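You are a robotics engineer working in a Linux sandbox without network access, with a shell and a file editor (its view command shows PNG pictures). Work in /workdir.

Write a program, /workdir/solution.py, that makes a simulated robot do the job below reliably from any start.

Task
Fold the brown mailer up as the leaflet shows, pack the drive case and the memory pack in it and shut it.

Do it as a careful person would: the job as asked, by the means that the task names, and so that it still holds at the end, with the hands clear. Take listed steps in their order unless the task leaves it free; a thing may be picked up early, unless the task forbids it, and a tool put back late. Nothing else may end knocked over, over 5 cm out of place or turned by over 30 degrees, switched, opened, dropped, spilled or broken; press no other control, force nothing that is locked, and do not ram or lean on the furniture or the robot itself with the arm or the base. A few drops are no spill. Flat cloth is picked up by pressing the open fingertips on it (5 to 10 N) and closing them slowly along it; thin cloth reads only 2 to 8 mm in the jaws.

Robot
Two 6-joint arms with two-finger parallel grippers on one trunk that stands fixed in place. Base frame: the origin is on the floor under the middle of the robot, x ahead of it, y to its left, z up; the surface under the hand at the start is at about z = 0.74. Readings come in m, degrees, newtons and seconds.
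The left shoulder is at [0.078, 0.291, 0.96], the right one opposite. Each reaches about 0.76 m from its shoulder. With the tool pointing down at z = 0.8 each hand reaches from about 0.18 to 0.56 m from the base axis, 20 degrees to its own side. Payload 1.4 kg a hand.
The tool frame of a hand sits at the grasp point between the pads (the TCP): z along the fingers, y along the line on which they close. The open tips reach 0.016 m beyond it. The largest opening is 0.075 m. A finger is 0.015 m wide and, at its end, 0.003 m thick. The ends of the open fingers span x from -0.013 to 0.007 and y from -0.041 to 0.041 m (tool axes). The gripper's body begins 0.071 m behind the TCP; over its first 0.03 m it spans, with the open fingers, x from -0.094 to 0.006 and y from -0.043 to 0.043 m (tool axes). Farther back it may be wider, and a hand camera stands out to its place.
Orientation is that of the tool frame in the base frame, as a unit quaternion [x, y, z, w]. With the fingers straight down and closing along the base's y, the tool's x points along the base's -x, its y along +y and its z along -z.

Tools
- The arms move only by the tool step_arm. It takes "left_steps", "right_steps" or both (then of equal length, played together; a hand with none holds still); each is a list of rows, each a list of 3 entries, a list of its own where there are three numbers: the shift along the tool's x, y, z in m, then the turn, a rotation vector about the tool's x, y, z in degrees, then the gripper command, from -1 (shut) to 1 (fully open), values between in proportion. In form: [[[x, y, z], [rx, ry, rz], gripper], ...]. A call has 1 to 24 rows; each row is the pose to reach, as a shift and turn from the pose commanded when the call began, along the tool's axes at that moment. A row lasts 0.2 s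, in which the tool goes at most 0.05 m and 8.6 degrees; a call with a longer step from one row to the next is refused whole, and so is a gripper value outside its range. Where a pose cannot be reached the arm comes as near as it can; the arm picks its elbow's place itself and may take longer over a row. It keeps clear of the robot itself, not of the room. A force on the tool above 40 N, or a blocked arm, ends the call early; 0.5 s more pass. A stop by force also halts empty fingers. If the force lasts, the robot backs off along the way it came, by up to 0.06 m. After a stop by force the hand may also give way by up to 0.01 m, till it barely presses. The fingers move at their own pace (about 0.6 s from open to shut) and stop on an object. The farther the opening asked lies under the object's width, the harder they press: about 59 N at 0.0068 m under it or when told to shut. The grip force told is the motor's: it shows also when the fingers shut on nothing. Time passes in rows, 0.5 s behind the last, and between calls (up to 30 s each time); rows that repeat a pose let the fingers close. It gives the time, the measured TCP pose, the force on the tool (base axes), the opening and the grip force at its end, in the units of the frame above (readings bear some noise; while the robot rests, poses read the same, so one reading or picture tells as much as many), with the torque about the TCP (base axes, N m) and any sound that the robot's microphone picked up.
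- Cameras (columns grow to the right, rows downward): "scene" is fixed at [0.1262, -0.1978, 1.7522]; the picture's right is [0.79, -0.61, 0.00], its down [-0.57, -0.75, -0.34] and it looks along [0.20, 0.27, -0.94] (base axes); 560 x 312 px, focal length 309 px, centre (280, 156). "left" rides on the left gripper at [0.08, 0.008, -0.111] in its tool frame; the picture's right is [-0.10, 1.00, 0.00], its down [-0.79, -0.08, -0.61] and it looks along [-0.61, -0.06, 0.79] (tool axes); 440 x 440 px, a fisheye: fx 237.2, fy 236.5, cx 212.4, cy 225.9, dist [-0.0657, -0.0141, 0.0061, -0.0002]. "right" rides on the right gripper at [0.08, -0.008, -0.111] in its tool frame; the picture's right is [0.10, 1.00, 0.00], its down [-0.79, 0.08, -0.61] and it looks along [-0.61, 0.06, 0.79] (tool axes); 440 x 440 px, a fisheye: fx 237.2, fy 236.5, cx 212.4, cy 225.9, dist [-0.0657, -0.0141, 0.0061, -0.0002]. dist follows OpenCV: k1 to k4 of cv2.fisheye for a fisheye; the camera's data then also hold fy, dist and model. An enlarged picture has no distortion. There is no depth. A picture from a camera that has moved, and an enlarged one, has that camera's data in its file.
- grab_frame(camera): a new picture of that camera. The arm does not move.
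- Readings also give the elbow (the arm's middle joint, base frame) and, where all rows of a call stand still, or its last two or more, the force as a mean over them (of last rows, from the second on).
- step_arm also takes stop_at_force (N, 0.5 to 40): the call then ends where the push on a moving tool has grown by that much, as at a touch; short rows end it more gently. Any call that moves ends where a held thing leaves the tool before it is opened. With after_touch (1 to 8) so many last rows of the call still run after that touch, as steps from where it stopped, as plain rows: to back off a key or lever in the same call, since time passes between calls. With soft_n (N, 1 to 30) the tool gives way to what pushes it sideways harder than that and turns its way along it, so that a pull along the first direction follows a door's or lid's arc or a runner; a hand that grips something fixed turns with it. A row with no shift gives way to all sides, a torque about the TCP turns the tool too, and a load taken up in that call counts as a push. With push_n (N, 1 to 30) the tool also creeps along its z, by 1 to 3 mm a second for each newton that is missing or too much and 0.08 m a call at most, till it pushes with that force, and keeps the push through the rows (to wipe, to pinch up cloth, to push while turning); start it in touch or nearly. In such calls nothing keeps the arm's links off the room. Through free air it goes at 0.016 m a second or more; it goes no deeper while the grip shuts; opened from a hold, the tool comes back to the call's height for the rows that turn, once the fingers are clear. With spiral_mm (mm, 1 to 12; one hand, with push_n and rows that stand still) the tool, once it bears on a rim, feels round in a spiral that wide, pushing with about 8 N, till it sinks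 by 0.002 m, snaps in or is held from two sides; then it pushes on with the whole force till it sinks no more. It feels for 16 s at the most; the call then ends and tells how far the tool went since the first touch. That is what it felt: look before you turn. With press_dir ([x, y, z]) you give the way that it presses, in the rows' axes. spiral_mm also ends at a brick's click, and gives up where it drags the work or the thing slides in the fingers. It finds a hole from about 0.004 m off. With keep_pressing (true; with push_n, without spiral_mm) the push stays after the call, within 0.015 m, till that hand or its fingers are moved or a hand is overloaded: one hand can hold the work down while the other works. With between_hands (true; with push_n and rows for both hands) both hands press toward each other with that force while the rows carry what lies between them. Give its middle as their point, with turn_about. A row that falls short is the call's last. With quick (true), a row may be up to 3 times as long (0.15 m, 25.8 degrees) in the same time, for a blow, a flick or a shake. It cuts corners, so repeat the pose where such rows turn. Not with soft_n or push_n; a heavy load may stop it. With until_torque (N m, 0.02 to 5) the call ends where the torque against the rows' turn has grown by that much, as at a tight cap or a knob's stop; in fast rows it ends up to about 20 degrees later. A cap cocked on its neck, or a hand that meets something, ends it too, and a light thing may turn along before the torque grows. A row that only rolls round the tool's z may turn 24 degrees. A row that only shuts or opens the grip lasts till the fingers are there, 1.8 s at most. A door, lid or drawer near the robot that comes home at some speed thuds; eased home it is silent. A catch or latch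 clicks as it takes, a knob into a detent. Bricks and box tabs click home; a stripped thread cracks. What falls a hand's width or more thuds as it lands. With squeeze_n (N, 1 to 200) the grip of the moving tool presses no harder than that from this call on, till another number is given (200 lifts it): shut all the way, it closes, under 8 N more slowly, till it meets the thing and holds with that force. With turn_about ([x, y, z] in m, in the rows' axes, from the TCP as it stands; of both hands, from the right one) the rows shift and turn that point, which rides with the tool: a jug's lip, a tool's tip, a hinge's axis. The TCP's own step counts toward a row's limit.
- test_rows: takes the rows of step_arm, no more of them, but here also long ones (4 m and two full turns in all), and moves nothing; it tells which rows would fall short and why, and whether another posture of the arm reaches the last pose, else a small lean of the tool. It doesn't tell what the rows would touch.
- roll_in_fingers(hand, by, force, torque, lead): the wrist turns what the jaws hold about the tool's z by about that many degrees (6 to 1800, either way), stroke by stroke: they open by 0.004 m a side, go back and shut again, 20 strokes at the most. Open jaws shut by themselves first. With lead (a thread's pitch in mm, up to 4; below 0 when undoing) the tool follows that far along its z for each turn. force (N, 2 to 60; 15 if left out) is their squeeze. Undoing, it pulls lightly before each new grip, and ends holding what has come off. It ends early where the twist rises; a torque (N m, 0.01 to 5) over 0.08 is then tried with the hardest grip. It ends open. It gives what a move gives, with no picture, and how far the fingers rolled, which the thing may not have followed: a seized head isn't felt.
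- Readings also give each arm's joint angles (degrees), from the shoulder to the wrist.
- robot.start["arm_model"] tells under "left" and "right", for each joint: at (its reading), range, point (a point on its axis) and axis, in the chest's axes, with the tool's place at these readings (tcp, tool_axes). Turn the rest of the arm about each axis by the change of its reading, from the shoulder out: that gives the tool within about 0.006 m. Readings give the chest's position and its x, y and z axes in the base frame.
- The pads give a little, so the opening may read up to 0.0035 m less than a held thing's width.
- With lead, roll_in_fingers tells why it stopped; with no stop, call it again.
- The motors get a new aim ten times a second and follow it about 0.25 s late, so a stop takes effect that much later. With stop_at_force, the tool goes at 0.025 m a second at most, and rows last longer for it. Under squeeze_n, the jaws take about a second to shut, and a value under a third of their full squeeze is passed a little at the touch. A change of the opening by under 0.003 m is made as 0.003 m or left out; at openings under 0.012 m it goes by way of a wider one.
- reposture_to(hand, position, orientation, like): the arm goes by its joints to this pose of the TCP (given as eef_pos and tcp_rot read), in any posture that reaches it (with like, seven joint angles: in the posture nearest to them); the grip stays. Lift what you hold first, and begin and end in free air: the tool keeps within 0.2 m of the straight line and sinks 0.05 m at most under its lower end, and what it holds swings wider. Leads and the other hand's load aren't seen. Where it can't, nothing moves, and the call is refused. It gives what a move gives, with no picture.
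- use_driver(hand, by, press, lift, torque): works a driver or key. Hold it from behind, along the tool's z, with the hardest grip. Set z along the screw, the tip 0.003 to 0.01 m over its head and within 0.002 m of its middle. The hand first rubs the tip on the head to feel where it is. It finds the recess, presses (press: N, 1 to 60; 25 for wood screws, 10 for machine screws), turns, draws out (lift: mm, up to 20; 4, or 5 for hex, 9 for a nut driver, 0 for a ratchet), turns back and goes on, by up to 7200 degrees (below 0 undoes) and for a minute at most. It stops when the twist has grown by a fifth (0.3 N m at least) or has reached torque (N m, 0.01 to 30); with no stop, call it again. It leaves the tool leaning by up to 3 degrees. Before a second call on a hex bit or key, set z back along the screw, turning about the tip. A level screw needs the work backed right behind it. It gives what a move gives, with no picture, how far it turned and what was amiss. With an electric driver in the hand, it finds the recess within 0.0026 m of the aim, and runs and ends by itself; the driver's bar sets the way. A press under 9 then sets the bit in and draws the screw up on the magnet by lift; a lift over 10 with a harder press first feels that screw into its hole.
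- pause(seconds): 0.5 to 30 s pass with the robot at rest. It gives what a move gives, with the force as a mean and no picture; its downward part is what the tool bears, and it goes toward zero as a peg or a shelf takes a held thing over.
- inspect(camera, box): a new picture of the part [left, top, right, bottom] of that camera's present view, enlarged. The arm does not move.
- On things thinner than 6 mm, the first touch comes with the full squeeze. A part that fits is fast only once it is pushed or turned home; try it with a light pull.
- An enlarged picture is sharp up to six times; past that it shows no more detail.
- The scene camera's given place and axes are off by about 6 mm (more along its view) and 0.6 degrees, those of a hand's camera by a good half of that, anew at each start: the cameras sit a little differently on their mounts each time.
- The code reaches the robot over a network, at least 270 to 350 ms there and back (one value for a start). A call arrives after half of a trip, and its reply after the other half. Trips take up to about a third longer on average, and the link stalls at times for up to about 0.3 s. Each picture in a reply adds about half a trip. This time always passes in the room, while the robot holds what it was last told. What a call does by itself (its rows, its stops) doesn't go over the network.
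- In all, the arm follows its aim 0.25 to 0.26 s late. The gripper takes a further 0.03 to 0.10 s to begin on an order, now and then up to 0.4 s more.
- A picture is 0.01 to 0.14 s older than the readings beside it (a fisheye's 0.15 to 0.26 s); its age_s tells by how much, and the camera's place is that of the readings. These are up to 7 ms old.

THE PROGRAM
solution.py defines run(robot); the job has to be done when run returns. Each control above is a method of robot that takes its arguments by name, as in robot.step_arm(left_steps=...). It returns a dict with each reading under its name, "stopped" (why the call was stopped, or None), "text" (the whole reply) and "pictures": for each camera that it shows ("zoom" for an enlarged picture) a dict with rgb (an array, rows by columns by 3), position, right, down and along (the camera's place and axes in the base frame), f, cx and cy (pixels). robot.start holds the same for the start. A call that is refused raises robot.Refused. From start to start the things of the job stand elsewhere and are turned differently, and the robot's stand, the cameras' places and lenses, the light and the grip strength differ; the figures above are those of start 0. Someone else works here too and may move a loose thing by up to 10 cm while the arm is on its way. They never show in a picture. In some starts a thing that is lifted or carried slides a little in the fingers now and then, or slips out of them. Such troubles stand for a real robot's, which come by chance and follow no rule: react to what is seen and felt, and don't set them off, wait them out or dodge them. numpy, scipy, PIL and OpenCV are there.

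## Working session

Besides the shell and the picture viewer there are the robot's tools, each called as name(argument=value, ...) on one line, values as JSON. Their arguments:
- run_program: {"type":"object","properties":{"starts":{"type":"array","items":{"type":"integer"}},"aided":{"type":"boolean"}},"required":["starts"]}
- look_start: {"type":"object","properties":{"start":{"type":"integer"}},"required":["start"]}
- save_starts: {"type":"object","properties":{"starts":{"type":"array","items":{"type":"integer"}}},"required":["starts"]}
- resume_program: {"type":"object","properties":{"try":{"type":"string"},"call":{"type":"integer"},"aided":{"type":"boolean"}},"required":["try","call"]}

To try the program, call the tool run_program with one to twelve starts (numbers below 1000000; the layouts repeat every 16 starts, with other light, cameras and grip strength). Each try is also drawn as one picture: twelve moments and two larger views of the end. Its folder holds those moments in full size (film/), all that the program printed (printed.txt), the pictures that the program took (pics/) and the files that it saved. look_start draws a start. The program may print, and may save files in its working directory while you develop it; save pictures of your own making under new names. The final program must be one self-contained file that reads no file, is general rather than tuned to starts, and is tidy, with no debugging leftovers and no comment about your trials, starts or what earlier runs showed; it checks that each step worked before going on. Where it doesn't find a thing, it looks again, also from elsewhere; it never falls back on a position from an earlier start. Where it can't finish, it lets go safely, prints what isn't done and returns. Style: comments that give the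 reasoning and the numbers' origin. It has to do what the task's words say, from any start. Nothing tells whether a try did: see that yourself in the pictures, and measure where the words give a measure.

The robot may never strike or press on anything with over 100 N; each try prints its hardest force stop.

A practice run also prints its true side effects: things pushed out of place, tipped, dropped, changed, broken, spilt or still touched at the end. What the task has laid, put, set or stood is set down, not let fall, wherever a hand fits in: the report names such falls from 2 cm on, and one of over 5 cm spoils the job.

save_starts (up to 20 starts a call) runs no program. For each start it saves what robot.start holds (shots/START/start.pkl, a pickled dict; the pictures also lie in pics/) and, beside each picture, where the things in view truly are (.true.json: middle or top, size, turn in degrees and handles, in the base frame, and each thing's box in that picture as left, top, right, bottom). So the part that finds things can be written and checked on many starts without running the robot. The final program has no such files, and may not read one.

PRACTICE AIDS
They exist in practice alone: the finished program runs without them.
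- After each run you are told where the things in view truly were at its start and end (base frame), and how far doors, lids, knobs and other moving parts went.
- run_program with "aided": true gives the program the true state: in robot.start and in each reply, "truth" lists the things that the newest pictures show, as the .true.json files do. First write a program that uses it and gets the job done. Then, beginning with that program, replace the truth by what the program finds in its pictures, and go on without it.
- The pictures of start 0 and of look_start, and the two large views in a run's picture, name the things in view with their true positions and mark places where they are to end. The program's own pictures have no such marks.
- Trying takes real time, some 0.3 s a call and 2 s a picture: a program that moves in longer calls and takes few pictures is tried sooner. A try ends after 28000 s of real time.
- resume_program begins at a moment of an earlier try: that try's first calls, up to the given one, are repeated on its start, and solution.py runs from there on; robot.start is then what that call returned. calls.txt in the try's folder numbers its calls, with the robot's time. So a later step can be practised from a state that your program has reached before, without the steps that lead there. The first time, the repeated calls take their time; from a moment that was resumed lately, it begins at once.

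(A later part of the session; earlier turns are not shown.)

run_program(starts=[500002,506993,514014,521004,528000,534995,542004,548997,556006,563015,570008,577017])

```text
start 500002: the program ran to its end; ended at 1099 s after 565 calls; force stops 0; side effects: none; picture: runs/118_start500002/film.png
truly, at the start (base frame, m): brown mailer middle [0.499, -0.13, 0.741], turned 33.0 degrees; drive case middle [0.515, 0.312, 0.748], turned -113.0 degrees; brown mailer inside top [0.497, -0.127, 0.743], turned 33.0 degrees; memory pack middle [0.518, -0.355, 0.748], turned -94.0 degrees; brown mailer left wall top middle [0.367, -0.217, 0.741], turned to 0.0 degrees (shut 90.0, open 0.0); brown mailer tuck flap middle [0.363, 0.076, 0.741], turned to -0.0 degrees (shut 90.0, open 0.0); brown mailer left inner wall middle [0.34, -0.235, 0.741], turned to 0.0 degrees (shut 90.0, open 0.0); brown mailer left outer wall middle [0.396, -0.198, 0.741], turned to -0.0 degrees (shut 90.0, open 0.0); brown mailer left front ear middle [0.45, -0.262, 0.741], turned to -0.0 degrees (shut 90.0, open 0.0); brown mailer lid middle [0.407, 0.01, 0.741], turned to -0.0 degrees (shut 90.0, open 0.0); brown mailer left back ear middle [0.358, -0.123, 0.741], turned to 0.0 degrees (shut 90.0, open 0.0); brown mailer left lid wing middle [0.32, -0.048, 0.741], turned to 0.0 degrees (shut 90.0, open 0.0); brown mailer right lid wing middle [0.494, 0.068, 0.741], turned to 0.0 degrees (shut 90.0, open 0.0); brown mailer front wall middle [0.546, -0.2, 0.741], turned to 0.0 degrees (shut 90.0, open 0.0); brown mailer back wall middle [0.452, -0.059, 0.741], turned to -0.0 degrees (shut 90.0, open 0.0); brown mailer right back ear middle [0.548, 0.002, 0.741], turned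 to 0.0 degrees (shut 90.0, open 0.0)
truly, at the end (base frame, m): brown mailer middle [0.437, 0.003, 0.741], turned -89.0 degrees; brown mailer right wall top middle [0.438, -0.087, 0.802], turned to 91.2 degrees (shut 90.0, open 0.0); brown mailer right outer wall middle [0.438, -0.09, 0.772], turned to 89.5 degrees (shut 90.0, open 0.0); brown mailer right lid wing middle [0.439, -0.079, 0.778], turned to 89.0 degrees (shut 90.0, open 0.0); brown mailer right inner wall middle [0.438, -0.083, 0.772], turned to 88.1 degrees (shut 90.0, open 0.0); brown mailer left wall top middle [0.435, 0.093, 0.802], turned to 93.6 degrees (shut 90.0, open 0.0); brown mailer left outer wall middle [0.435, 0.097, 0.772], turned to 89.6 degrees (shut 90.0, open 0.0); brown mailer left inner wall middle [0.435, 0.09, 0.772], turned to 85.7 degrees (shut 90.0, open 0.0); brown mailer left lid wing middle [0.436, 0.085, 0.778], turned to 91.4 degrees (shut 90.0, open 0.0); brown mailer lid middle [0.437, 0.003, 0.8], turned to 91.3 degrees (shut 90.0, open 0.0); brown mailer back wall middle [0.49, 0.004, 0.772], turned to 91.2 degrees (shut 90.0, open 0.0); brown mailer tuck flap middle [0.385, 0.002, 0.771], turned to 88.3 degrees (shut 90.0, open 0.0); brown mailer front wall middle [0.382, 0.002, 0.772], turned to 89.2 degrees (shut 90.0, open 0.0); mailer leaflet middle [0.856, -0.046, 0.873], turned -90.0 degrees
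truly, parts that move: brown mailer left wall top turns from 90 (shut) to 0 (open) degrees: 0 at the start, 0 to 98 on the way, 93.6 at the end; brown mailer tuck flap turns from 90 (shut) to 0 (open) degrees: -0 at the start, -1.6 to 126 on the way, 88.3 at the end; brown mailer left inner wall turns from 90 (shut) to 0 (open) degrees: 0 at the start, 0 to 108.8 on the way, 85.7 at the end; brown mailer left outer wall turns from 90 (shut) to 0 (open) degrees: -0 at the start, -0.1 to 90.4 on the way, 89.6 at the end; brown mailer left front ear turns from 90 (shut) to 0 (open) degrees: -0 at the start, -19.8 to 139.7 on the way, 89.5 at the end; brown mailer lid turns from 90 (shut) to 0 (open) degrees: -0 at the start, -1 to 91.3 on the way, 91.3 at the end; brown mailer left back ear turns from 90 (shut) to 0 (open) degrees: 0 at the start, -23.8 to 143.1 on the way, 89.5 at the end; brown mailer left lid wing turns from 90 (shut) to 0 (open) degrees: 0 at the start, 0 to 153.9 on the way, 91.4 at the end
Trouble in packing the drive case: something is in the left hand's way.
The mailer is folded, packed and shut.

start 506993: the program ran to its end; ended at 933 s after 471 calls; force stops 0; side effects: none; picture: runs/118_start506993/film.png
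truly, at the start (base frame, m): brown mailer middle [0.447, -0.158, 0.741], turned -55.0 degrees; drive case middle [0.471, 0.293, 0.748], turned -29.0 degrees; brown mailer inside top [0.45, -0.156, 0.743], turned -55.0 degrees; memory pack middle [0.501, -0.435, 0.748], turned -10.0 degrees; brown mailer right front ear middle [0.444, -0.299, 0.741], turned to -0.0 degrees (shut 90.0, open 0.0)
truly, at the end (base frame, m): brown mailer middle [0.421, -0.007, 0.741], turned -89.0 degrees; brown mailer right wall top middle [0.423, -0.097, 0.802], turned to 91.2 degrees (shut 90.0, open 0.0); brown mailer right outer wall middle [0.423, -0.1, 0.772], turned to 89.5 degrees (shut 90.0, open 0.0); brown mailer right lid wing middle [0.423, -0.089, 0.778], turned to 90.7 degrees (shut 90.0, open 0.0); brown mailer left wall top middle [0.42, 0.083, 0.802], turned to 93.6 degrees (shut 90.0, open 0.0); brown mailer left outer wall middle [0.42, 0.087, 0.772], turned to 89.6 degrees (shut 90.0, open 0.0); brown mailer left inner wall middle [0.42, 0.079, 0.772], turned to 85.7 degrees (shut 90.0, open 0.0); brown mailer left lid wing middle [0.421, 0.075, 0.778], turned to 89.3 degrees (shut 90.0, open 0.0); brown mailer lid middle [0.422, -0.007, 0.8], turned to 91.3 degrees (shut 90.0, open 0.0); brown mailer back wall middle [0.475, -0.006, 0.772], turned to 91.2 degrees (shut 90.0, open 0.0); brown mailer tuck flap middle [0.37, -0.008, 0.771], turned to 88.3 degrees (shut 90.0, open 0.0); brown mailer front wall middle [0.367, -0.008, 0.772], turned to 89.2 degrees (shut 90.0, open 0.0); mailer leaflet middle [0.839, -0.032, 0.873], turned -81.0 degrees
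truly, parts that move: brown mailer right front ear turns from 90 (shut) to 0 (open) degrees: -0 at the start, -24.1 to 141.2 on the way, 89.5 at the end; brown mailer front wall turns from 90 (shut) to 0 (open) degrees: 0 at the start, 0 to 145.1 on the way, 89.2 at the end; brown mailer right outer wall turns from 90 (shut) to 0 (open) degrees: -0 at the start, -0 to 90.4 on the way, 89.5 at the end; brown mailer right wall top turns from 90 (shut) to 0 (open) degrees: 0 at the start, 0 to 99.8 on the way, 91.2 at the end; brown mailer right inner wall turns from 90 (shut) to 0 (open) degrees: 0 at the start, 0 to 106.4 on the way, 88.1 at the end; brown mailer left front ear turns from 90 (shut) to 0 (open) degrees: -0 at the start, -24.1 to 142.4 on the way, 89.5 at the end; brown mailer right back ear turns from 90 (shut) to 0 (open) degrees: 0 at the start, -22.8 to 143.7 on the way, 89.5 at the end; brown mailer left back ear turns from 90 (shut) to 0 (open) degrees: 0 at the start, -22.8 to 140.5 on the way, 89.5 at the end
The mailer is folded, packed and shut.

start 514014: the program ran to its end; ended at 943 s after 486 calls; force stops 0; side effects: none; picture: runs/118_start514014/film.png
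truly, at the start (base frame, m): brown mailer middle [0.34, -0.059, 0.741], turned -136.0 degrees; drive case middle [0.331, 0.363, 0.748], turned 44.0 degrees; brown mailer inside top [0.343, -0.061, 0.743], turned -136.0 degrees; memory pack middle [0.355, -0.35, 0.748], turned 66.0 degrees; brown mailer right back ear middle [0.316, -0.197, 0.741], turned to 0.0 degrees (shut 90.0, open 0.0); brown mailer right lid wing middle [0.381, -0.252, 0.741], turned to 0.0 degrees (shut 90.0, open 0.0); brown mailer back wall middle [0.399, -0.12, 0.741], turned to -0.0 degrees (shut 90.0, open 0.0); brown mailer lid middle [0.456, -0.179, 0.741], turned to -0.0 degrees (shut 90.0, open 0.0); brown mailer right outer wall middle [0.251, -0.145, 0.741], turned to -0.0 degrees (shut 90.0, open 0.0); brown mailer right wall top middle [0.227, -0.168, 0.741], turned to 0.0 degrees (shut 90.0, open 0.0); brown mailer left front ear middle [0.365, 0.08, 0.741], turned to -0.0 degrees (shut 90.0, open 0.0); brown mailer right inner wall middle [0.203, -0.191, 0.741], turned to 0.0 degrees (shut 90.0, open 0.0); brown mailer front wall middle [0.282, 0.002, 0.741], turned to 0.0 degrees (shut 90.0, open 0.0); brown mailer tuck flap middle [0.511, -0.236, 0.741], turned to -0.0 degrees (shut 90.0, open 0.0); brown mailer left outer wall middle [0.43, 0.027, 0.741], turned to -0.0 degrees (shut 90.0, open 0.0); brown mailer right front ear middle [0.201, -0.078, 0.741], turned to -0.0 degrees (shut 90.0, open 0.0)
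truly, at the end (base frame, m): brown mailer right wall top middle [0.428, -0.089, 0.802], turned to 91.3 degrees (shut 90.0, open 0.0); brown mailer right outer wall middle [0.428, -0.093, 0.772], turned to 89.6 degrees (shut 90.0, open 0.0); brown mailer right lid wing middle [0.429, -0.082, 0.778], turned to 88.9 degrees (shut 90.0, open 0.0); brown mailer right inner wall middle [0.428, -0.086, 0.772], turned to 88.1 degrees (shut 90.0, open 0.0); brown mailer left wall top middle [0.425, 0.091, 0.802], turned to 92.8 degrees (shut 90.0, open 0.0); brown mailer left outer wall middle [0.425, 0.094, 0.772], turned to 89.6 degrees (shut 90.0, open 0.0); brown mailer left inner wall middle [0.425, 0.087, 0.772], turned to 86.5 degrees (shut 90.0, open 0.0); brown mailer left lid wing middle [0.426, 0.083, 0.778], turned to 89.1 degrees (shut 90.0, open 0.0); brown mailer lid middle [0.427, 0.001, 0.8], turned to 91.3 degrees (shut 90.0, open 0.0); brown mailer back wall middle [0.48, 0.002, 0.772], turned to 91.2 degrees (shut 90.0, open 0.0); brown mailer tuck flap middle [0.375, 0.0, 0.771], turned to 88.3 degrees (shut 90.0, open 0.0); brown mailer front wall middle [0.372, 0.0, 0.772], turned to 89.2 degrees (shut 90.0, open 0.0); mailer leaflet middle [0.727, -0.068, 0.873], turned -92.0 degrees
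truly, parts that move: brown mailer right back ear turns from 90 (shut) to 0 (open) degrees: 0 at the start, -25.1 to 142.9 on the way, 89.5 at the end; brown mailer right lid wing turns from 90 (shut) to 0 (open) degrees: 0 at the start, 0 to 154.6 on the way, 88.9 at the end; brown mailer back wall turns from 90 (shut) to 0 (open) degrees: -0 at the start, -0.1 to 146.8 on the way, 91.2 at the end; brown mailer lid turns from 90 (shut) to 0 (open) degrees: -0 at the start, -1.3 to 91.3 on the way, 91.3 at the end; brown mailer right outer wall turns from 90 (shut) to 0 (open) degrees: -0 at the start, -0 to 90.5 on the way, 89.6 at the end; brown mailer right wall top turns from 90 (shut) to 0 (open) degrees: 0 at the start, 0 to 99.8 on the way, 91.3 at the end; brown mailer left front ear turns from 90 (shut) to 0 (open) degrees: -0 at the start, -25.2 to 145 on the way, 89.5 at the end; brown mailer right inner wall turns from 90 (shut) to 0 (open) degrees: 0 at the start, 0 to 109.6 on the way, 88.1 at the end
The mailer is folded, packed and shut.

start 521004: the program ran to its end; ended at 942 s after 470 calls; force stops 0; side effects: none; picture: runs/118_start521004/film.png
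truly, at the start (base frame, m): brown mailer middle [0.459, -0.015, 0.741], turned -79.0 degrees; drive case middle [0.56, 0.254, 0.748], turned -172.0 degrees; brown mailer inside top [0.462, -0.014, 0.743], turned -79.0 degrees; memory pack middle [0.519, -0.3, 0.748], turned -61.0 degrees; brown mailer left inner wall middle [0.422, 0.173, 0.741], turned to 0.0 degrees (shut 90.0, open 0.0); brown mailer right front ear middle [0.398, -0.142, 0.741], turned to -0.0 degrees (shut 90.0, open 0.0); brown mailer right inner wall middle [0.495, -0.202, 0.741], turned to 0.0 degrees (shut 90.0, open 0.0); brown mailer left wall top middle [0.429, 0.14, 0.741], turned to 0.0 degrees (shut 90.0, open 0.0); brown mailer right wall top middle [0.488, -0.17, 0.741], turned to 0.0 degrees (shut 90.0, open 0.0)
truly, at the end (base frame, m): brown mailer right wall top middle [0.438, -0.097, 0.802], turned to 92.2 degrees (shut 90.0, open 0.0); brown mailer right outer wall middle [0.438, -0.1, 0.772], turned to 89.6 degrees (shut 90.0, open 0.0); brown mailer right lid wing middle [0.439, -0.089, 0.778], turned to 89.9 degrees (shut 90.0, open 0.0); brown mailer right inner wall middle [0.438, -0.093, 0.772], turned to 87.1 degrees (shut 90.0, open 0.0); brown mailer left wall top middle [0.434, 0.084, 0.803], turned to 90.1 degrees (shut 90.0, open 0.0); brown mailer left outer wall middle [0.434, 0.087, 0.772], turned to 89.5 degrees (shut 90.0, open 0.0); brown mailer left inner wall middle [0.435, 0.08, 0.773], turned to 89.3 degrees (shut 90.0, open 0.0); brown mailer left lid wing middle [0.436, 0.075, 0.778], turned to 90.9 degrees (shut 90.0, open 0.0); brown mailer lid middle [0.437, -0.007, 0.8], turned to 91.3 degrees (shut 90.0, open 0.0); brown mailer back wall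 middle [0.49, -0.006, 0.772], turned to 91.2 degrees (shut 90.0, open 0.0); brown mailer tuck flap middle [0.385, -0.008, 0.771], turned to 88.3 degrees (shut 90.0, open 0.0); brown mailer front wall middle [0.382, -0.008, 0.772], turned to 89.2 degrees (shut 90.0, open 0.0); mailer leaflet middle [0.886, -0.057, 0.873], turned -90.0 degrees
truly, parts that move: brown mailer left inner wall turns from 90 (shut) to 0 (open) degrees: 0 at the start, 0 to 110 on the way, 89.3 at the end; brown mailer right front ear turns from 90 (shut) to 0 (open) degrees: -0 at the start, -23.5 to 140.2 on the way, 89.5 at the end; brown mailer right inner wall turns from 90 (shut) to 0 (open) degrees: 0 at the start, 0 to 106.1 on the way, 87.1 at the end; brown mailer left wall top turns from 90 (shut) to 0 (open) degrees: 0 at the start, 0 to 98.3 on the way, 90.1 at the end; brown mailer right wall top turns from 90 (shut) to 0 (open) degrees: 0 at the start, 0 to 99 on the way, 92.2 at the end; brown mailer right outer wall turns from 90 (shut) to 0 (open) degrees: -0 at the start, -0 to 90.4 on the way, 89.6 at the end; brown mailer left front ear turns from 90 (shut) to 0 (open) degrees: -0 at the start, -23.5 to 141.7 on the way, 89.5 at the end; brown mailer left outer wall turns from 90 (shut) to 0 (open) degrees: -0 at the start, -0.1 to 90.5 on the way, 89.5 at the end
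The mailer is folded, packed and shut.

start 528000: the program ran to its end; ended at 921 s after 466 calls; force stops 0; side effects: none; picture: runs/118_start528000/film.png
truly, at the start (base frame, m): brown mailer middle [0.354, 0.054, 0.741], turned -101.0 degrees; drive case middle [0.408, 0.379, 0.748], turned 37.0 degrees; brown mailer inside top [0.358, 0.053, 0.743], turned -101.0 degrees; memory pack middle [0.419, -0.237, 0.748], turned 175.0 degrees; brown mailer left front ear middle [0.295, 0.182, 0.741], turned to -0.0 degrees (shut 90.0, open 0.0); brown mailer left outer wall middle [0.378, 0.175, 0.741], turned to -0.0 degrees (shut 90.0, open 0.0); brown mailer front wall middle [0.271, 0.07, 0.741], turned to 0.0 degrees (shut 90.0, open 0.0); brown mailer left wall top middle [0.385, 0.209, 0.741], turned to 0.0 degrees (shut 90.0, open 0.0); brown mailer left inner wall middle [0.391, 0.241, 0.741], turned to 0.0 degrees (shut 90.0, open 0.0); brown mailer left back ear middle [0.458, 0.149, 0.741], turned to 0.0 degrees (shut 90.0, open 0.0); brown mailer back wall middle [0.437, 0.037, 0.741], turned to -0.0 degrees (shut 90.0, open 0.0); brown mailer right front ear middle [0.25, -0.041, 0.741], turned to -0.0 degrees (shut 90.0, open 0.0); brown mailer right outer wall middle [0.33, -0.068, 0.741], turned to -0.0 degrees (shut 90.0, open 0.0); brown mailer left lid wing middle [0.539, 0.123, 0.741], turned to 0.0 degrees (shut 90.0, open 0.0); brown mailer right wall top middle [0.323, -0.101, 0.741], turned to 0.0 degrees (shut 90.0, open 0.0); brown mailer right back ear middle [0.413, -0.074, 0.741], turned to 0.0 degrees (shut 90.0, open 0.0)
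truly, at the end (base frame, m): brown mailer right wall top middle [0.431, -0.083, 0.802], turned to 91.7 degrees (shut 90.0, open 0.0); brown mailer right outer wall middle [0.431, -0.087, 0.772], turned to 89.6 degrees (shut 90.0, open 0.0); brown mailer right lid wing middle [0.431, -0.076, 0.778], turned to 89.1 degrees (shut 90.0, open 0.0); brown mailer left wall top middle [0.424, 0.097, 0.802], turned to 93.5 degrees (shut 90.0, open 0.0); brown mailer left outer wall middle [0.424, 0.1, 0.772], turned to 89.6 degrees (shut 90.0, open 0.0); brown mailer left inner wall middle [0.425, 0.093, 0.772], turned to 85.8 degrees (shut 90.0, open 0.0); brown mailer lid middle [0.428, 0.007, 0.8], turned to 91.2 degrees (shut 90.0, open 0.0); brown mailer back wall middle [0.481, 0.009, 0.772], turned to 91.2 degrees (shut 90.0, open 0.0); brown mailer tuck flap middle [0.376, 0.005, 0.771], turned to 88.4 degrees (shut 90.0, open 0.0); brown mailer front wall middle [0.373, 0.005, 0.772], turned to 89.2 degrees (shut 90.0, open 0.0); mailer leaflet middle [0.766, 0.118, 0.873], turned -82.0 degrees; yellow plug middle [0.614, -0.593, 0.745], turned -86.0 degrees
truly, parts that move: brown mailer left front ear turns from 90 (shut) to 0 (open) degrees: -0 at the start, -23.1 to 143.6 on the way, 89.5 at the end; brown mailer left outer wall turns from 90 (shut) to 0 (open) degrees: -0 at the start, -0.1 to 90.4 on the way, 89.6 at the end; brown mailer front wall turns from 90 (shut) to 0 (open) degrees: 0 at the start, 0 to 144.8 on the way, 89.2 at the end; brown mailer left wall top turns from 90 (shut) to 0 (open) degrees: 0 at the start, 0 to 97.1 on the way, 93.5 at the end; brown mailer left inner wall turns from 90 (shut) to 0 (open) degrees: 0 at the start,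 0 to 108.3 on the way, 85.8 at the end; brown mailer left back ear turns from 90 (shut) to 0 (open) degrees: 0 at the start, -25.7 to 141.4 on the way, 89.5 at the end; brown mailer back wall turns from 90 (shut) to 0 (open) degrees: -0 at the start, -0.1 to 147 on the way, 91.2 at the end; brown mailer right front ear turns from 90 (shut) to 0 (open) degrees: -0 at the start, -23.1 to 140.6 on the way, 89.5 at the end
The mailer is folded, packed and shut.

start 534995: the program ran to its end; ended at 985 s after 495 calls; force stops 0; side effects: none; picture: runs/118_start534995/film.png
truly, at the start (base frame, m): brown mailer middle [0.383, -0.011, 0.741], turned -83.0 degrees; drive case middle [0.408, 0.301, 0.748], turned -161.0 degrees; brown mailer inside top [0.387, -0.011, 0.743], turned -83.0 degrees; memory pack middle [0.384, -0.375, 0.748], turned -52.0 degrees; brown mailer left front ear middle [0.286, 0.091, 0.741], turned to -0.0 degrees (shut 90.0, open 0.0); brown mailer left outer wall middle [0.367, 0.112, 0.741], turned to -0.0 degrees (shut 90.0, open 0.0); brown mailer left wall top middle [0.363, 0.145, 0.741], turned to 0.0 degrees (shut 90.0, open 0.0); brown mailer left inner wall middle [0.358, 0.178, 0.741], turned to 0.0 degrees (shut 90.0, open 0.0); brown mailer right front ear middle [0.316, -0.135, 0.741], turned to -0.0 degrees (shut 90.0, open 0.0); brown mailer left back ear middle [0.451, 0.112, 0.741], turned to 0.0 degrees (shut 90.0, open 0.0); brown mailer front wall middle [0.3, -0.022, 0.741], turned to 0.0 degrees (shut 90.0, open 0.0); brown mailer right outer wall middle [0.4, -0.134, 0.741], turned to -0.0 degrees (shut 90.0, open 0.0); brown mailer right wall top middle [0.404, -0.168, 0.741], turned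 to 0.0 degrees (shut 90.0, open 0.0); brown mailer right inner wall middle [0.408, -0.201, 0.741], turned to 0.0 degrees (shut 90.0, open 0.0); brown mailer back wall middle [0.467, 0.0, 0.741], turned to -0.0 degrees (shut 90.0, open 0.0); brown mailer right back ear middle [0.481, -0.113, 0.741], turned to 0.0 degrees (shut 90.0, open 0.0)
truly, at the end (base frame, m): brown mailer right wall top middle [0.433, -0.094, 0.802], turned to 91.6 degrees (shut 90.0, open 0.0); brown mailer right outer wall middle [0.433, -0.097, 0.772], turned to 89.6 degrees (shut 90.0, open 0.0); brown mailer right lid wing middle [0.434, -0.085, 0.778], turned to 90.3 degrees (shut 90.0, open 0.0); brown mailer right inner wall middle [0.433, -0.09, 0.772], turned to 87.7 degrees (shut 90.0, open 0.0); brown mailer left wall top middle [0.43, 0.087, 0.802], turned to 93.6 degrees (shut 90.0, open 0.0); brown mailer left outer wall middle [0.43, 0.09, 0.772], turned to 89.6 degrees (shut 90.0, open 0.0); brown mailer left inner wall middle [0.43, 0.083, 0.772], turned to 85.7 degrees (shut 90.0, open 0.0); brown mailer left lid wing middle [0.431, 0.078, 0.778], turned to 91.6 degrees (shut 90.0, open 0.0); brown mailer lid middle [0.432, -0.004, 0.8], turned to 91.2 degrees (shut 90.0, open 0.0); brown mailer back wall middle [0.485, -0.003, 0.772], turned to 91.2 degrees (shut 90.0, open 0.0); brown mailer tuck flap middle [0.38, -0.005, 0.771], turned to 88.4 degrees (shut 90.0, open 0.0); brown mailer front wall middle [0.377, -0.005, 0.772], turned to 89.2 degrees (shut 90.0, open 0.0); mailer leaflet middle [0.761, -0.103, 0.873], turned -91.0 degrees
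truly, parts that move: brown mailer left front ear turns from 90 (shut) to 0 (open) degrees: -0 at the start, -22.3 to 142.4 on the way, 89.5 at the end; brown mailer left outer wall turns from 90 (shut) to 0 (open) degrees: -0 at the start, -0.1 to 90.4 on the way, 89.6 at the end; brown mailer left wall top turns from 90 (shut) to 0 (open) degrees: 0 at the start, 0 to 97.5 on the way, 93.6 at the end; brown mailer left inner wall turns from 90 (shut) to 0 (open) degrees: 0 at the start, 0 to 107 on the way, 85.7 at the end; brown mailer right front ear turns from 90 (shut) to 0 (open) degrees: -0 at the start, -22.3 to 142.3 on the way, 90 at the end; brown mailer left back ear turns from 90 (shut) to 0 (open) degrees: 0 at the start, -23 to 140.1 on the way, 89.5 at the end; brown mailer front wall turns from 90 (shut) to 0 (open) degrees: 0 at the start, 0 to 144.4 on the way, 89.2 at the end; brown mailer right outer wall turns from 90 (shut) to 0 (open) degrees: -0 at the start, -0 to 90.5 on the way, 89.6 at the end
The mailer is folded, packed and shut.

start 542004: the program ran to its end; ended at 946 s after 478 calls; force stops 0; side effects: none; picture: runs/118_start542004/film.png
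truly, at the start (base frame, m): brown mailer middle [0.452, -0.068, 0.741], turned -100.0 degrees; drive case middle [0.388, 0.338, 0.748], turned 136.0 degrees; brown mailer inside top [0.456, -0.069, 0.743], turned -100.0 degrees; memory pack middle [0.543, -0.32, 0.748], turned -102.0 degrees; brown mailer right inner wall middle [0.418, -0.256, 0.741], turned to 0.0 degrees (shut 90.0, open 0.0); brown mailer right wall top middle [0.424, -0.224, 0.741], turned to 0.0 degrees (shut 90.0, open 0.0); brown mailer right front ear middle [0.35, -0.166, 0.741], turned to -0.0 degrees (shut 90.0, open 0.0); brown mailer right outer wall middle [0.43, -0.19, 0.741], turned to -0.0 degrees (shut 90.0, open 0.0)
truly, at the end (base frame, m): brown mailer right wall top middle [0.438, -0.089, 0.802], turned to 91.8 degrees (shut 90.0, open 0.0); brown mailer right outer wall middle [0.438, -0.092, 0.772], turned to 89.6 degrees (shut 90.0, open 0.0); brown mailer right lid wing middle [0.438, -0.08, 0.778], turned to 90.1 degrees (shut 90.0, open 0.0); brown mailer right inner wall middle [0.438, -0.085, 0.772], turned to 87.6 degrees (shut 90.0, open 0.0); brown mailer left wall top middle [0.434, 0.092, 0.802], turned to 93.6 degrees (shut 90.0, open 0.0); brown mailer left outer wall middle [0.433, 0.095, 0.772], turned to 89.6 degrees (shut 90.0, open 0.0); brown mailer left inner wall middle [0.434, 0.088, 0.772], turned to 85.7 degrees (shut 90.0, open 0.0); brown mailer left lid wing middle [0.435, 0.083, 0.778], turned to 90.5 degrees (shut 90.0, open 0.0); brown mailer lid middle [0.436, 0.001, 0.8], turned to 91.3 degrees (shut 90.0, open 0.0); brown mailer back wall middle [0.489, 0.003, 0.772], turned to 91.2 degrees (shut 90.0, open 0.0); brown mailer tuck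 flap middle [0.384, 0.0, 0.771], turned to 88.3 degrees (shut 90.0, open 0.0); brown mailer front wall middle [0.381, 0.0, 0.772], turned to 89.2 degrees (shut 90.0, open 0.0); mailer leaflet middle [0.822, 0.072, 0.873], turned -82.0 degrees
truly, parts that move: brown mailer right inner wall turns from 90 (shut) to 0 (open) degrees: 0 at the start, 0 to 104.6 on the way, 87.6 at the end; brown mailer right wall top turns from 90 (shut) to 0 (open) degrees: 0 at the start, 0 to 99.9 on the way, 91.8 at the end; brown mailer right front ear turns from 90 (shut) to 0 (open) degrees: -0 at the start, -21.8 to 143.7 on the way, 89.5 at the end; brown mailer right outer wall turns from 90 (shut) to 0 (open) degrees: -0 at the start, -0 to 90.4 on the way, 89.6 at the end; brown mailer right back ear turns from 90 (shut) to 0 (open) degrees: 0 at the start, -22.4 to 144.8 on the way, 89.5 at the end; brown mailer left inner wall turns from 90 (shut) to 0 (open) degrees: 0 at the start, 0 to 109.2 on the way, 85.7 at the end; brown mailer left front ear turns from 90 (shut) to 0 (open) degrees: -0 at the start, -21.8 to 141.8 on the way, 89.5 at the end; brown mailer left outer wall turns from 90 (shut) to 0 (open) degrees: -0 at the start, -0.1 to 90.5 on the way, 89.6 at the end
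The mailer is folded, packed and shut.

start 548997: the program ran to its end; ended at 972 s after 488 calls; force stops 0; side effects: none; picture: runs/118_start548997/film.png
truly, at the start (base frame, m): brown mailer middle [0.444, -0.136, 0.741], turned -117.0 degrees; drive case middle [0.498, 0.332, 0.748], turned -114.0 degrees; brown mailer inside top [0.448, -0.137, 0.743], turned -117.0 degrees; memory pack middle [0.502, -0.405, 0.748], turned 39.0 degrees; brown mailer left front ear middle [0.423, 0.004, 0.741], turned to -0.0 degrees (shut 90.0, open 0.0); brown mailer front wall middle [0.369, -0.097, 0.741], turned to 0.0 degrees (shut 90.0, open 0.0); brown mailer left wall top middle [0.517, 0.004, 0.741], turned to 0.0 degrees (shut 90.0, open 0.0); brown mailer left outer wall middle [0.501, -0.026, 0.741], turned to -0.0 degrees (shut 90.0, open 0.0); brown mailer left inner wall middle [0.532, 0.034, 0.741], turned to 0.0 degrees (shut 90.0, open 0.0); brown mailer right inner wall middle [0.356, -0.305, 0.741], turned to 0.0 degrees (shut 90.0, open 0.0); brown mailer right wall top middle [0.371, -0.276, 0.741], turned to 0.0 degrees (shut 90.0, open 0.0); brown mailer right front ear middle [0.318, -0.198, 0.741], turned to -0.0 degrees (shut 90.0, open 0.0); brown mailer left back ear middle [0.57, -0.073, 0.741], turned to 0.0 degrees (shut 90.0, open 0.0); brown mailer right outer wall middle [0.387, -0.246, 0.741], turned to -0.0 degrees (shut 90.0, open 0.0); brown mailer back wall middle [0.519, -0.175, 0.741], turned to -0.0 degrees (shut 90.0, open 0.0); brown mailer right back ear middle [0.465, -0.275, 0.741], turned to 0.0 degrees (shut 90.0, open 0.0)
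truly, at the end (base frame, m): brown mailer right wall top middle [0.438, -0.098, 0.802], turned to 91.6 degrees (shut 90.0, open 0.0); brown mailer right outer wall middle [0.438, -0.101, 0.772], turned to 89.5 degrees (shut 90.0, open 0.0); brown mailer right inner wall middle [0.438, -0.094, 0.772], turned to 87.7 degrees (shut 90.0, open 0.0); brown mailer right lid wing middle [0.438, -0.089, 0.778], turned to 91.0 degrees (shut 90.0, open 0.0); brown mailer left wall top middle [0.434, 0.083, 0.802], turned to 93.5 degrees (shut 90.0, open 0.0); brown mailer left outer wall middle [0.434, 0.086, 0.772], turned to 89.6 degrees (shut 90.0, open 0.0); brown mailer left inner wall middle [0.434, 0.079, 0.772], turned to 85.8 degrees (shut 90.0, open 0.0); brown mailer left lid wing middle [0.435, 0.074, 0.778], turned to 90.7 degrees (shut 90.0, open 0.0); brown mailer lid middle [0.436, -0.007, 0.8], turned to 91.3 degrees (shut 90.0, open 0.0); brown mailer back wall middle [0.489, -0.006, 0.772], turned to 91.2 degrees (shut 90.0, open 0.0); brown mailer tuck flap middle [0.384, -0.009, 0.771], turned to 88.3 degrees (shut 90.0, open 0.0); brown mailer front wall middle [0.381, -0.009, 0.772], turned to 89.2 degrees (shut 90.0, open 0.0); mailer leaflet middle [0.874, -0.073, 0.873], turned -87.0 degrees
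truly, parts that move: brown mailer left front ear turns from 90 (shut) to 0 (open) degrees: -0 at the start, -20.5 to 143.3 on the way, 89.5 at the end; brown mailer front wall turns from 90 (shut) to 0 (open) degrees: 0 at the start, 0 to 143.8 on the way, 89.2 at the end; brown mailer left wall top turns from 90 (shut) to 0 (open) degrees: 0 at the start, 0 to 98.4 on the way, 93.5 at the end; brown mailer left outer wall turns from 90 (shut) to 0 (open) degrees: -0 at the start, -0.1 to 90.5 on the way, 89.6 at the end; brown mailer left inner wall turns from 90 (shut) to 0 (open) degrees: 0 at the start, 0 to 107.4 on the way, 85.8 at the end; brown mailer right inner wall turns from 90 (shut) to 0 (open) degrees: 0 at the start, 0 to 110.8 on the way, 87.7 at the end; brown mailer right wall top turns from 90 (shut) to 0 (open) degrees: 0 at the start, 0 to 99.9 on the way, 91.6 at the end; brown mailer right front ear turns from 90 (shut) to 0 (open) degrees: -0 at the start, -20.5 to 143 on the way, 89.5 at the end
The mailer is folded, packed and shut.

start 556006: the program ran to its end; ended at 914 s after 475 calls; force stops 0; side effects: none; picture: runs/118_start556006/film.png
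truly, at the start (base frame, m): brown mailer middle [0.401, -0.096, 0.741], turned -101.0 degrees; drive case middle [0.413, 0.238, 0.748], turned 92.0 degrees; brown mailer inside top [0.405, -0.097, 0.743], turned -101.0 degrees; memory pack middle [0.429, -0.375, 0.748], turned -172.0 degrees; brown mailer right inner wall middle [0.366, -0.284, 0.741], turned to 0.0 degrees (shut 90.0, open 0.0); brown mailer right wall top middle [0.372, -0.251, 0.741], turned to 0.0 degrees (shut 90.0, open 0.0); brown mailer right outer wall middle [0.378, -0.218, 0.741], turned to -0.0 degrees (shut 90.0, open 0.0); brown mailer right front ear middle [0.298, -0.193, 0.741], turned to -0.0 degrees (shut 90.0, open 0.0); brown mailer left front ear middle [0.34, 0.031, 0.741], turned to -0.0 degrees (shut 90.0, open 0.0); brown mailer right back ear middle [0.462, -0.223, 0.741], turned to 0.0 degrees (shut 90.0, open 0.0); brown mailer front wall middle [0.318, -0.081, 0.741], turned to 0.0 degrees (shut 90.0, open 0.0); brown mailer left outer wall middle [0.424, 0.026, 0.741], turned to -0.0 degrees (shut 90.0, open 0.0); brown mailer left wall top middle [0.43, 0.059, 0.741], turned to 0.0 degrees (shut 90.0, open 0.0); brown mailer right lid wing middle [0.547, -0.23, 0.741], turned to 0.0 degrees (shut 90.0, open 0.0); brown mailer left inner wall middle [0.436, 0.092, 0.741], turned to 0.0 degrees (shut 90.0, open 0.0); brown mailer back wall middle [0.484, -0.112, 0.741], turned to -0.0 degrees (shut 90.0, open 0.0)
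truly, at the end (base frame, m): brown mailer right wall top middle [0.43, -0.091, 0.802], turned to 91.5 degrees (shut 90.0, open 0.0); brown mailer right outer wall middle [0.43, -0.094, 0.772], turned to 89.5 degrees (shut 90.0, open 0.0); brown mailer right lid wing middle [0.431, -0.083, 0.778], turned to 89.7 degrees (shut 90.0, open 0.0); brown mailer right inner wall middle [0.43, -0.087, 0.772], turned to 87.8 degrees (shut 90.0, open 0.0); brown mailer left wall top middle [0.425, 0.09, 0.802], turned to 93.6 degrees (shut 90.0, open 0.0); brown mailer left outer wall middle [0.425, 0.093, 0.772], turned to 89.6 degrees (shut 90.0, open 0.0); brown mailer left inner wall middle [0.425, 0.086, 0.772], turned to 85.7 degrees (shut 90.0, open 0.0); brown mailer left lid wing middle [0.426, 0.082, 0.778], turned to 89.0 degrees (shut 90.0, open 0.0); brown mailer lid middle [0.428, -0.001, 0.8], turned to 91.3 degrees (shut 90.0, open 0.0); brown mailer back wall middle [0.481, 0.001, 0.772], turned to 91.2 degrees (shut 90.0, open 0.0); brown mailer tuck flap middle [0.376, -0.002, 0.771], turned to 88.3 degrees (shut 90.0, open 0.0); brown mailer front wall middle [0.373, -0.002, 0.772], turned to 89.2 degrees (shut 90.0, open 0.0); mailer leaflet middle [0.797, -0.062, 0.873], turned -91.0 degrees
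truly, parts that move: brown mailer right inner wall turns from 90 (shut) to 0 (open) degrees: 0 at the start, 0 to 110.4 on the way, 87.8 at the end; brown mailer right wall top turns from 90 (shut) to 0 (open) degrees: 0 at the start, 0 to 99.9 on the way, 91.5 at the end; brown mailer right outer wall turns from 90 (shut) to 0 (open) degrees: -0 at the start, -0 to 90.4 on the way, 89.5 at the end; brown mailer right front ear turns from 90 (shut) to 0 (open) degrees: -0 at the start, -18.1 to 141.5 on the way, 89.5 at the end; brown mailer left front ear turns from 90 (shut) to 0 (open) degrees: -0 at the start, -18.1 to 141.1 on the way, 89.5 at the end; brown mailer right back ear turns from 90 (shut) to 0 (open) degrees: 0 at the start, -24.7 to 141.8 on the way, 89.5 at the end; brown mailer front wall turns from 90 (shut) to 0 (open) degrees: 0 at the start, 0 to 142.9 on the way, 89.2 at the end; brown mailer left outer wall turns from 90 (shut) to 0 (open) degrees: -0 at the start, -0.1 to 90.4 on the way, 89.6 at the end
The mailer is folded, packed and shut.

start 563015: the program ran to its end; ended at 943 s after 476 calls; force stops 0; side effects: none; picture: runs/118_start563015/film.png
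truly, at the start (base frame, m): brown mailer middle [0.348, -0.015, 0.741], turned -97.0 degrees; drive case middle [0.354, 0.273, 0.748], turned 0.0 degrees; brown mailer inside top [0.352, -0.015, 0.743], turned -97.0 degrees; memory pack middle [0.382, -0.293, 0.748], turned -162.0 degrees; brown mailer left front ear middle [0.28, 0.109, 0.741], turned to -0.0 degrees (shut 90.0, open 0.0); brown mailer left outer wall middle [0.364, 0.108, 0.741], turned to -0.0 degrees (shut 90.0, open 0.0); brown mailer left wall top middle [0.369, 0.142, 0.741], turned to 0.0 degrees (shut 90.0, open 0.0); brown mailer left inner wall middle [0.373, 0.175, 0.741], turned to 0.0 degrees (shut 90.0, open 0.0); brown mailer front wall middle [0.265, -0.004, 0.741], turned to 0.0 degrees (shut 90.0, open 0.0); brown mailer left back ear middle [0.445, 0.087, 0.741], turned to 0.0 degrees (shut 90.0, open 0.0); brown mailer right wall top middle [0.328, -0.171, 0.741], turned to 0.0 degrees (shut 90.0, open 0.0); brown mailer right inner wall middle [0.323, -0.204, 0.741], turned to 0.0 degrees (shut 90.0, open 0.0); brown mailer right outer wall middle [0.332, -0.138, 0.741], turned to -0.0 degrees (shut 90.0, open 0.0); brown mailer back wall middle [0.432, -0.026, 0.741], turned to -0.0 degrees (shut 90.0, open 0.0); brown mailer right front ear middle [0.251, -0.117, 0.741], turned to -0.0 degrees (shut 90.0, open 0.0); brown mailer right back ear middle [0.416, -0.138, 0.741], turned to 0.0 degrees (shut 90.0, open 0.0)
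truly, at the end (base frame, m): brown mailer right wall top middle [0.434, -0.087, 0.803], turned to 90.3 degrees (shut 90.0, open 0.0); brown mailer right outer wall middle [0.434, -0.091, 0.772], turned to 89.5 degrees (shut 90.0, open 0.0); brown mailer right lid wing middle [0.435, -0.079, 0.778], turned to 89.9 degrees (shut 90.0, open 0.0); brown mailer right inner wall middle [0.434, -0.084, 0.773], turned to 89.0 degrees (shut 90.0, open 0.0); brown mailer left wall top middle [0.432, 0.093, 0.802], turned to 93.1 degrees (shut 90.0, open 0.0); brown mailer left outer wall middle [0.432, 0.096, 0.772], turned to 89.6 degrees (shut 90.0, open 0.0); brown mailer left inner wall middle [0.432, 0.089, 0.772], turned to 86.2 degrees (shut 90.0, open 0.0); brown mailer left lid wing middle [0.433, 0.084, 0.778], turned to 91.4 degrees (shut 90.0, open 0.0); brown mailer lid middle [0.433, 0.003, 0.8], turned to 91.3 degrees (shut 90.0, open 0.0); brown mailer back wall middle [0.486, 0.003, 0.772], turned to 91.2 degrees (shut 90.0, open 0.0); brown mailer tuck flap middle [0.381, 0.002, 0.771], turned to 88.3 degrees (shut 90.0, open 0.0); brown mailer front wall middle [0.378, 0.002, 0.772], turned to 89.2 degrees (shut 90.0, open 0.0); mailer leaflet middle [0.733, 0.055, 0.873], turned -85.0 degrees
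truly, parts that move: brown mailer left front ear turns from 90 (shut) to 0 (open) degrees: -0 at the start, -24.1 to 145.1 on the way, 89.5 at the end; brown mailer left outer wall turns from 90 (shut) to 0 (open) degrees: -0 at the start, -0.1 to 90.5 on the way, 89.6 at the end; brown mailer left wall top turns from 90 (shut) to 0 (open) degrees: 0 at the start, 0 to 97.4 on the way, 93.1 at the end; brown mailer left inner wall turns from 90 (shut) to 0 (open) degrees: 0 at the start, 0 to 107.8 on the way, 86.2 at the end; brown mailer front wall turns from 90 (shut) to 0 (open) degrees: 0 at the start, 0 to 145.1 on the way, 89.2 at the end; brown mailer left back ear turns from 90 (shut) to 0 (open) degrees: 0 at the start, -21.9 to 141.2 on the way, 89.5 at the end; brown mailer right wall top turns from 90 (shut) to 0 (open) degrees: 0 at the start, -0.1 to 100 on the way, 90.3 at the end; brown mailer right inner wall turns from 90 (shut) to 0 (open) degrees: 0 at the start, 0 to 107.3 on the way, 89 at the end
The mailer is folded, packed and shut.

start 570008: the program ran to its end; ended at 984 s after 478 calls; force stops 0; side effects: none; picture: runs/118_start570008/film.png
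truly, at the start (base frame, m): brown mailer middle [0.458, -0.07, 0.741], turned -81.0 degrees; drive case middle [0.533, 0.308, 0.748], turned 57.0 degrees; brown mailer inside top [0.462, -0.069, 0.743], turned -81.0 degrees; memory pack middle [0.542, -0.396, 0.748], turned 146.0 degrees; brown mailer right front ear middle [0.394, -0.196, 0.741], turned to -0.0 degrees (shut 90.0, open 0.0); brown mailer front wall middle [0.375, -0.083, 0.741], turned to 0.0 degrees (shut 90.0, open 0.0); brown mailer right outer wall middle [0.478, -0.192, 0.741], turned to -0.0 degrees (shut 90.0, open 0.0); brown mailer right wall top middle [0.484, -0.226, 0.741], turned to 0.0 degrees (shut 90.0, open 0.0); brown mailer right inner wall middle [0.489, -0.258, 0.741], turned to 0.0 degrees (shut 90.0, open 0.0); brown mailer right back ear middle [0.558, -0.169, 0.741], turned to 0.0 degrees (shut 90.0, open 0.0); brown mailer left front ear middle [0.358, 0.029, 0.741], turned to -0.0 degrees (shut 90.0, open 0.0); brown mailer back wall middle [0.542, -0.056, 0.741], turned to -0.0 degrees (shut 90.0, open 0.0); brown mailer left outer wall middle [0.438, 0.052, 0.741], turned to -0.0 degrees (shut 90.0, open 0.0); brown mailer left wall top middle [0.433, 0.086, 0.741], turned to 0.0 degrees (shut 90.0, open 0.0); brown mailer right lid wing middle [0.641, -0.146, 0.741], turned to 0.0 degrees (shut 90.0, open 0.0); brown mailer left back ear middle [0.522, 0.056, 0.741], turned to 0.0 degrees (shut 90.0, open 0.0)
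truly, at the end (base frame, m): brown mailer right wall top middle [0.427, -0.086, 0.802], turned to 91.7 degrees (shut 90.0, open 0.0); brown mailer right outer wall middle [0.427, -0.09, 0.772], turned to 89.5 degrees (shut 90.0, open 0.0); brown mailer right lid wing middle [0.428, -0.078, 0.778], turned to 89.9 degrees (shut 90.0, open 0.0); brown mailer right inner wall middle [0.427, -0.083, 0.772], turned to 87.6 degrees (shut 90.0, open 0.0); brown mailer left wall top middle [0.423, 0.094, 0.802], turned to 92.8 degrees (shut 90.0, open 0.0); brown mailer left outer wall middle [0.423, 0.097, 0.772], turned to 89.6 degrees (shut 90.0, open 0.0); brown mailer left inner wall middle [0.423, 0.09, 0.772], turned to 86.5 degrees (shut 90.0, open 0.0); brown mailer left lid wing middle [0.424, 0.085, 0.778], turned to 91.7 degrees (shut 90.0, open 0.0); brown mailer lid middle [0.425, 0.004, 0.8], turned to 91.3 degrees (shut 90.0, open 0.0); brown mailer back wall middle [0.478, 0.005, 0.772], turned to 91.2 degrees (shut 90.0, open 0.0); brown mailer tuck flap middle [0.373, 0.003, 0.771], turned to 88.3 degrees (shut 90.0, open 0.0); brown mailer front wall middle [0.37, 0.003, 0.772], turned to 89.2 degrees (shut 90.0, open 0.0); mailer leaflet middle [0.9, -0.077, 0.873], turned -94.0 degrees
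truly, parts that move: brown mailer right front ear turns from 90 (shut) to 0 (open) degrees: -0 at the start, -24.2 to 141.3 on the way, 89.5 at the end; brown mailer front wall turns from 90 (shut) to 0 (open) degrees: 0 at the start, 0 to 145.1 on the way, 89.2 at the end; brown mailer right outer wall turns from 90 (shut) to 0 (open) degrees: -0 at the start, -0 to 90.5 on the way, 89.5 at the end; brown mailer right wall top turns from 90 (shut) to 0 (open) degrees: 0 at the start, 0 to 99.9 on the way, 91.7 at the end; brown mailer right inner wall turns from 90 (shut) to 0 (open) degrees: 0 at the start, 0 to 109.2 on the way, 87.6 at the end; brown mailer right back ear turns from 90 (shut) to 0 (open) degrees: 0 at the start, -23 to 139.2 on the way, 89.5 at the end; brown mailer left front ear turns from 90 (shut) to 0 (open) degrees: -0 at the start, -24.2 to 140.8 on the way, 89.5 at the end; brown mailer back wall turns from 90 (shut) to 0 (open) degrees: -0 at the start, -0.1 to 146.1 on the way, 91.2 at the end
The mailer is folded, packed and shut.

start 577017: the program ran to its end; ended at 1017 s after 489 calls; force stops 0; side effects: none; picture: runs/118_start577017/film.png
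truly, at the start (base frame, m): brown mailer middle [0.341, -0.098, 0.741], turned -129.0 degrees; drive case middle [0.426, 0.233, 0.748], turned 14.0 degrees; brown mailer inside top [0.344, -0.101, 0.743], turned -129.0 degrees; memory pack middle [0.328, -0.467, 0.748], turned -17.0 degrees; brown mailer right lid wing middle [0.405, -0.286, 0.741], turned to 0.0 degrees (shut 90.0, open 0.0); brown mailer right back ear middle [0.333, -0.239, 0.741], turned to 0.0 degrees (shut 90.0, open 0.0); brown mailer lid middle [0.47, -0.204, 0.741], turned to -0.0 degrees (shut 90.0, open 0.0); brown mailer back wall middle [0.406, -0.152, 0.741], turned to -0.0 degrees (shut 90.0, open 0.0); brown mailer right outer wall middle [0.262, -0.194, 0.741], turned to -0.0 degrees (shut 90.0, open 0.0); brown mailer right wall top middle [0.241, -0.221, 0.741], turned to 0.0 degrees (shut 90.0, open 0.0); brown mailer tuck flap middle [0.532, -0.255, 0.741], turned to -0.0 degrees (shut 90.0, open 0.0); brown mailer right inner wall middle [0.22, -0.246, 0.741], turned to 0.0 degrees (shut 90.0, open 0.0); brown mailer left lid wing middle [0.537, -0.124, 0.741], turned to 0.0 degrees (shut 90.0, open 0.0); brown mailer right front ear middle [0.204, -0.134, 0.741], turned to -0.0 degrees (shut 90.0, open 0.0); brown mailer left back ear middle [0.477, -0.063, 0.741], turned to 0.0 degrees (shut 90.0, open 0.0); brown mailer front wall middle [0.276, -0.045, 0.741], turned to 0.0 degrees (shut 90.0, open 0.0)
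truly, at the end (base frame, m): brown mailer middle [0.432, -0.002, 0.741], turned -89.0 degrees; brown mailer right wall top middle [0.433, -0.092, 0.802], turned to 91.7 degrees (shut 90.0, open 0.0); brown mailer right outer wall middle [0.434, -0.095, 0.772], turned to 89.5 degrees (shut 90.0, open 0.0); brown mailer right inner wall middle [0.433, -0.088, 0.772], turned to 87.6 degrees (shut 90.0, open 0.0); brown mailer right lid wing middle [0.434, -0.083, 0.778], turned to 91.0 degrees (shut 90.0, open 0.0); brown mailer left wall top middle [0.43, 0.088, 0.802], turned to 93.6 degrees (shut 90.0, open 0.0); brown mailer left outer wall middle [0.43, 0.092, 0.772], turned to 89.6 degrees (shut 90.0, open 0.0); brown mailer left inner wall middle [0.43, 0.085, 0.772], turned to 85.7 degrees (shut 90.0, open 0.0); brown mailer left lid wing middle [0.431, 0.08, 0.778], turned to 91.1 degrees (shut 90.0, open 0.0); brown mailer lid middle [0.432, -0.002, 0.8], turned to 91.2 degrees (shut 90.0, open 0.0); brown mailer back wall middle [0.485, -0.001, 0.772], turned to 91.2 degrees (shut 90.0, open 0.0); mailer leaflet middle [0.723, -0.141, 0.873], turned -98.0 degrees; brown mailer tuck flap middle [0.38, -0.003, 0.771], turned to 88.3 degrees (shut 90.0, open 0.0); brown mailer front wall middle [0.377, -0.003, 0.772], turned to 89.2 degrees (shut 90.0, open 0.0)
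truly, parts that move: brown mailer right lid wing turns from 90 (shut) to 0 (open) degrees: 0 at the start, 0 to 153.3 on the way, 91 at the end; brown mailer right back ear turns from 90 (shut) to 0 (open) degrees: 0 at the start, -24 to 139.5 on the way, 89.5 at the end; brown mailer lid turns from 90 (shut) to 0 (open) degrees: -0 at the start, -1.3 to 91.3 on the way, 91.2 at the end; brown mailer back wall turns from 90 (shut) to 0 (open) degrees: -0 at the start, -1.2 to 146.5 on the way, 91.2 at the end; brown mailer right outer wall turns from 90 (shut) to 0 (open) degrees: -0 at the start, -0 to 90.5 on the way, 89.5 at the end; brown mailer right wall top turns from 90 (shut) to 0 (open) degrees: 0 at the start, 0 to 99.9 on the way, 91.7 at the end; brown mailer tuck flap turns from 90 (shut) to 0 (open) degrees: -0 at the start, -1.1 to 128.2 on the way, 88.3 at the end; brown mailer right inner wall turns from 90 (shut) to 0 (open) degrees: 0 at the start, 0 to 107 on the way, 87.6 at the end
The mailer is folded, packed and shut.
```

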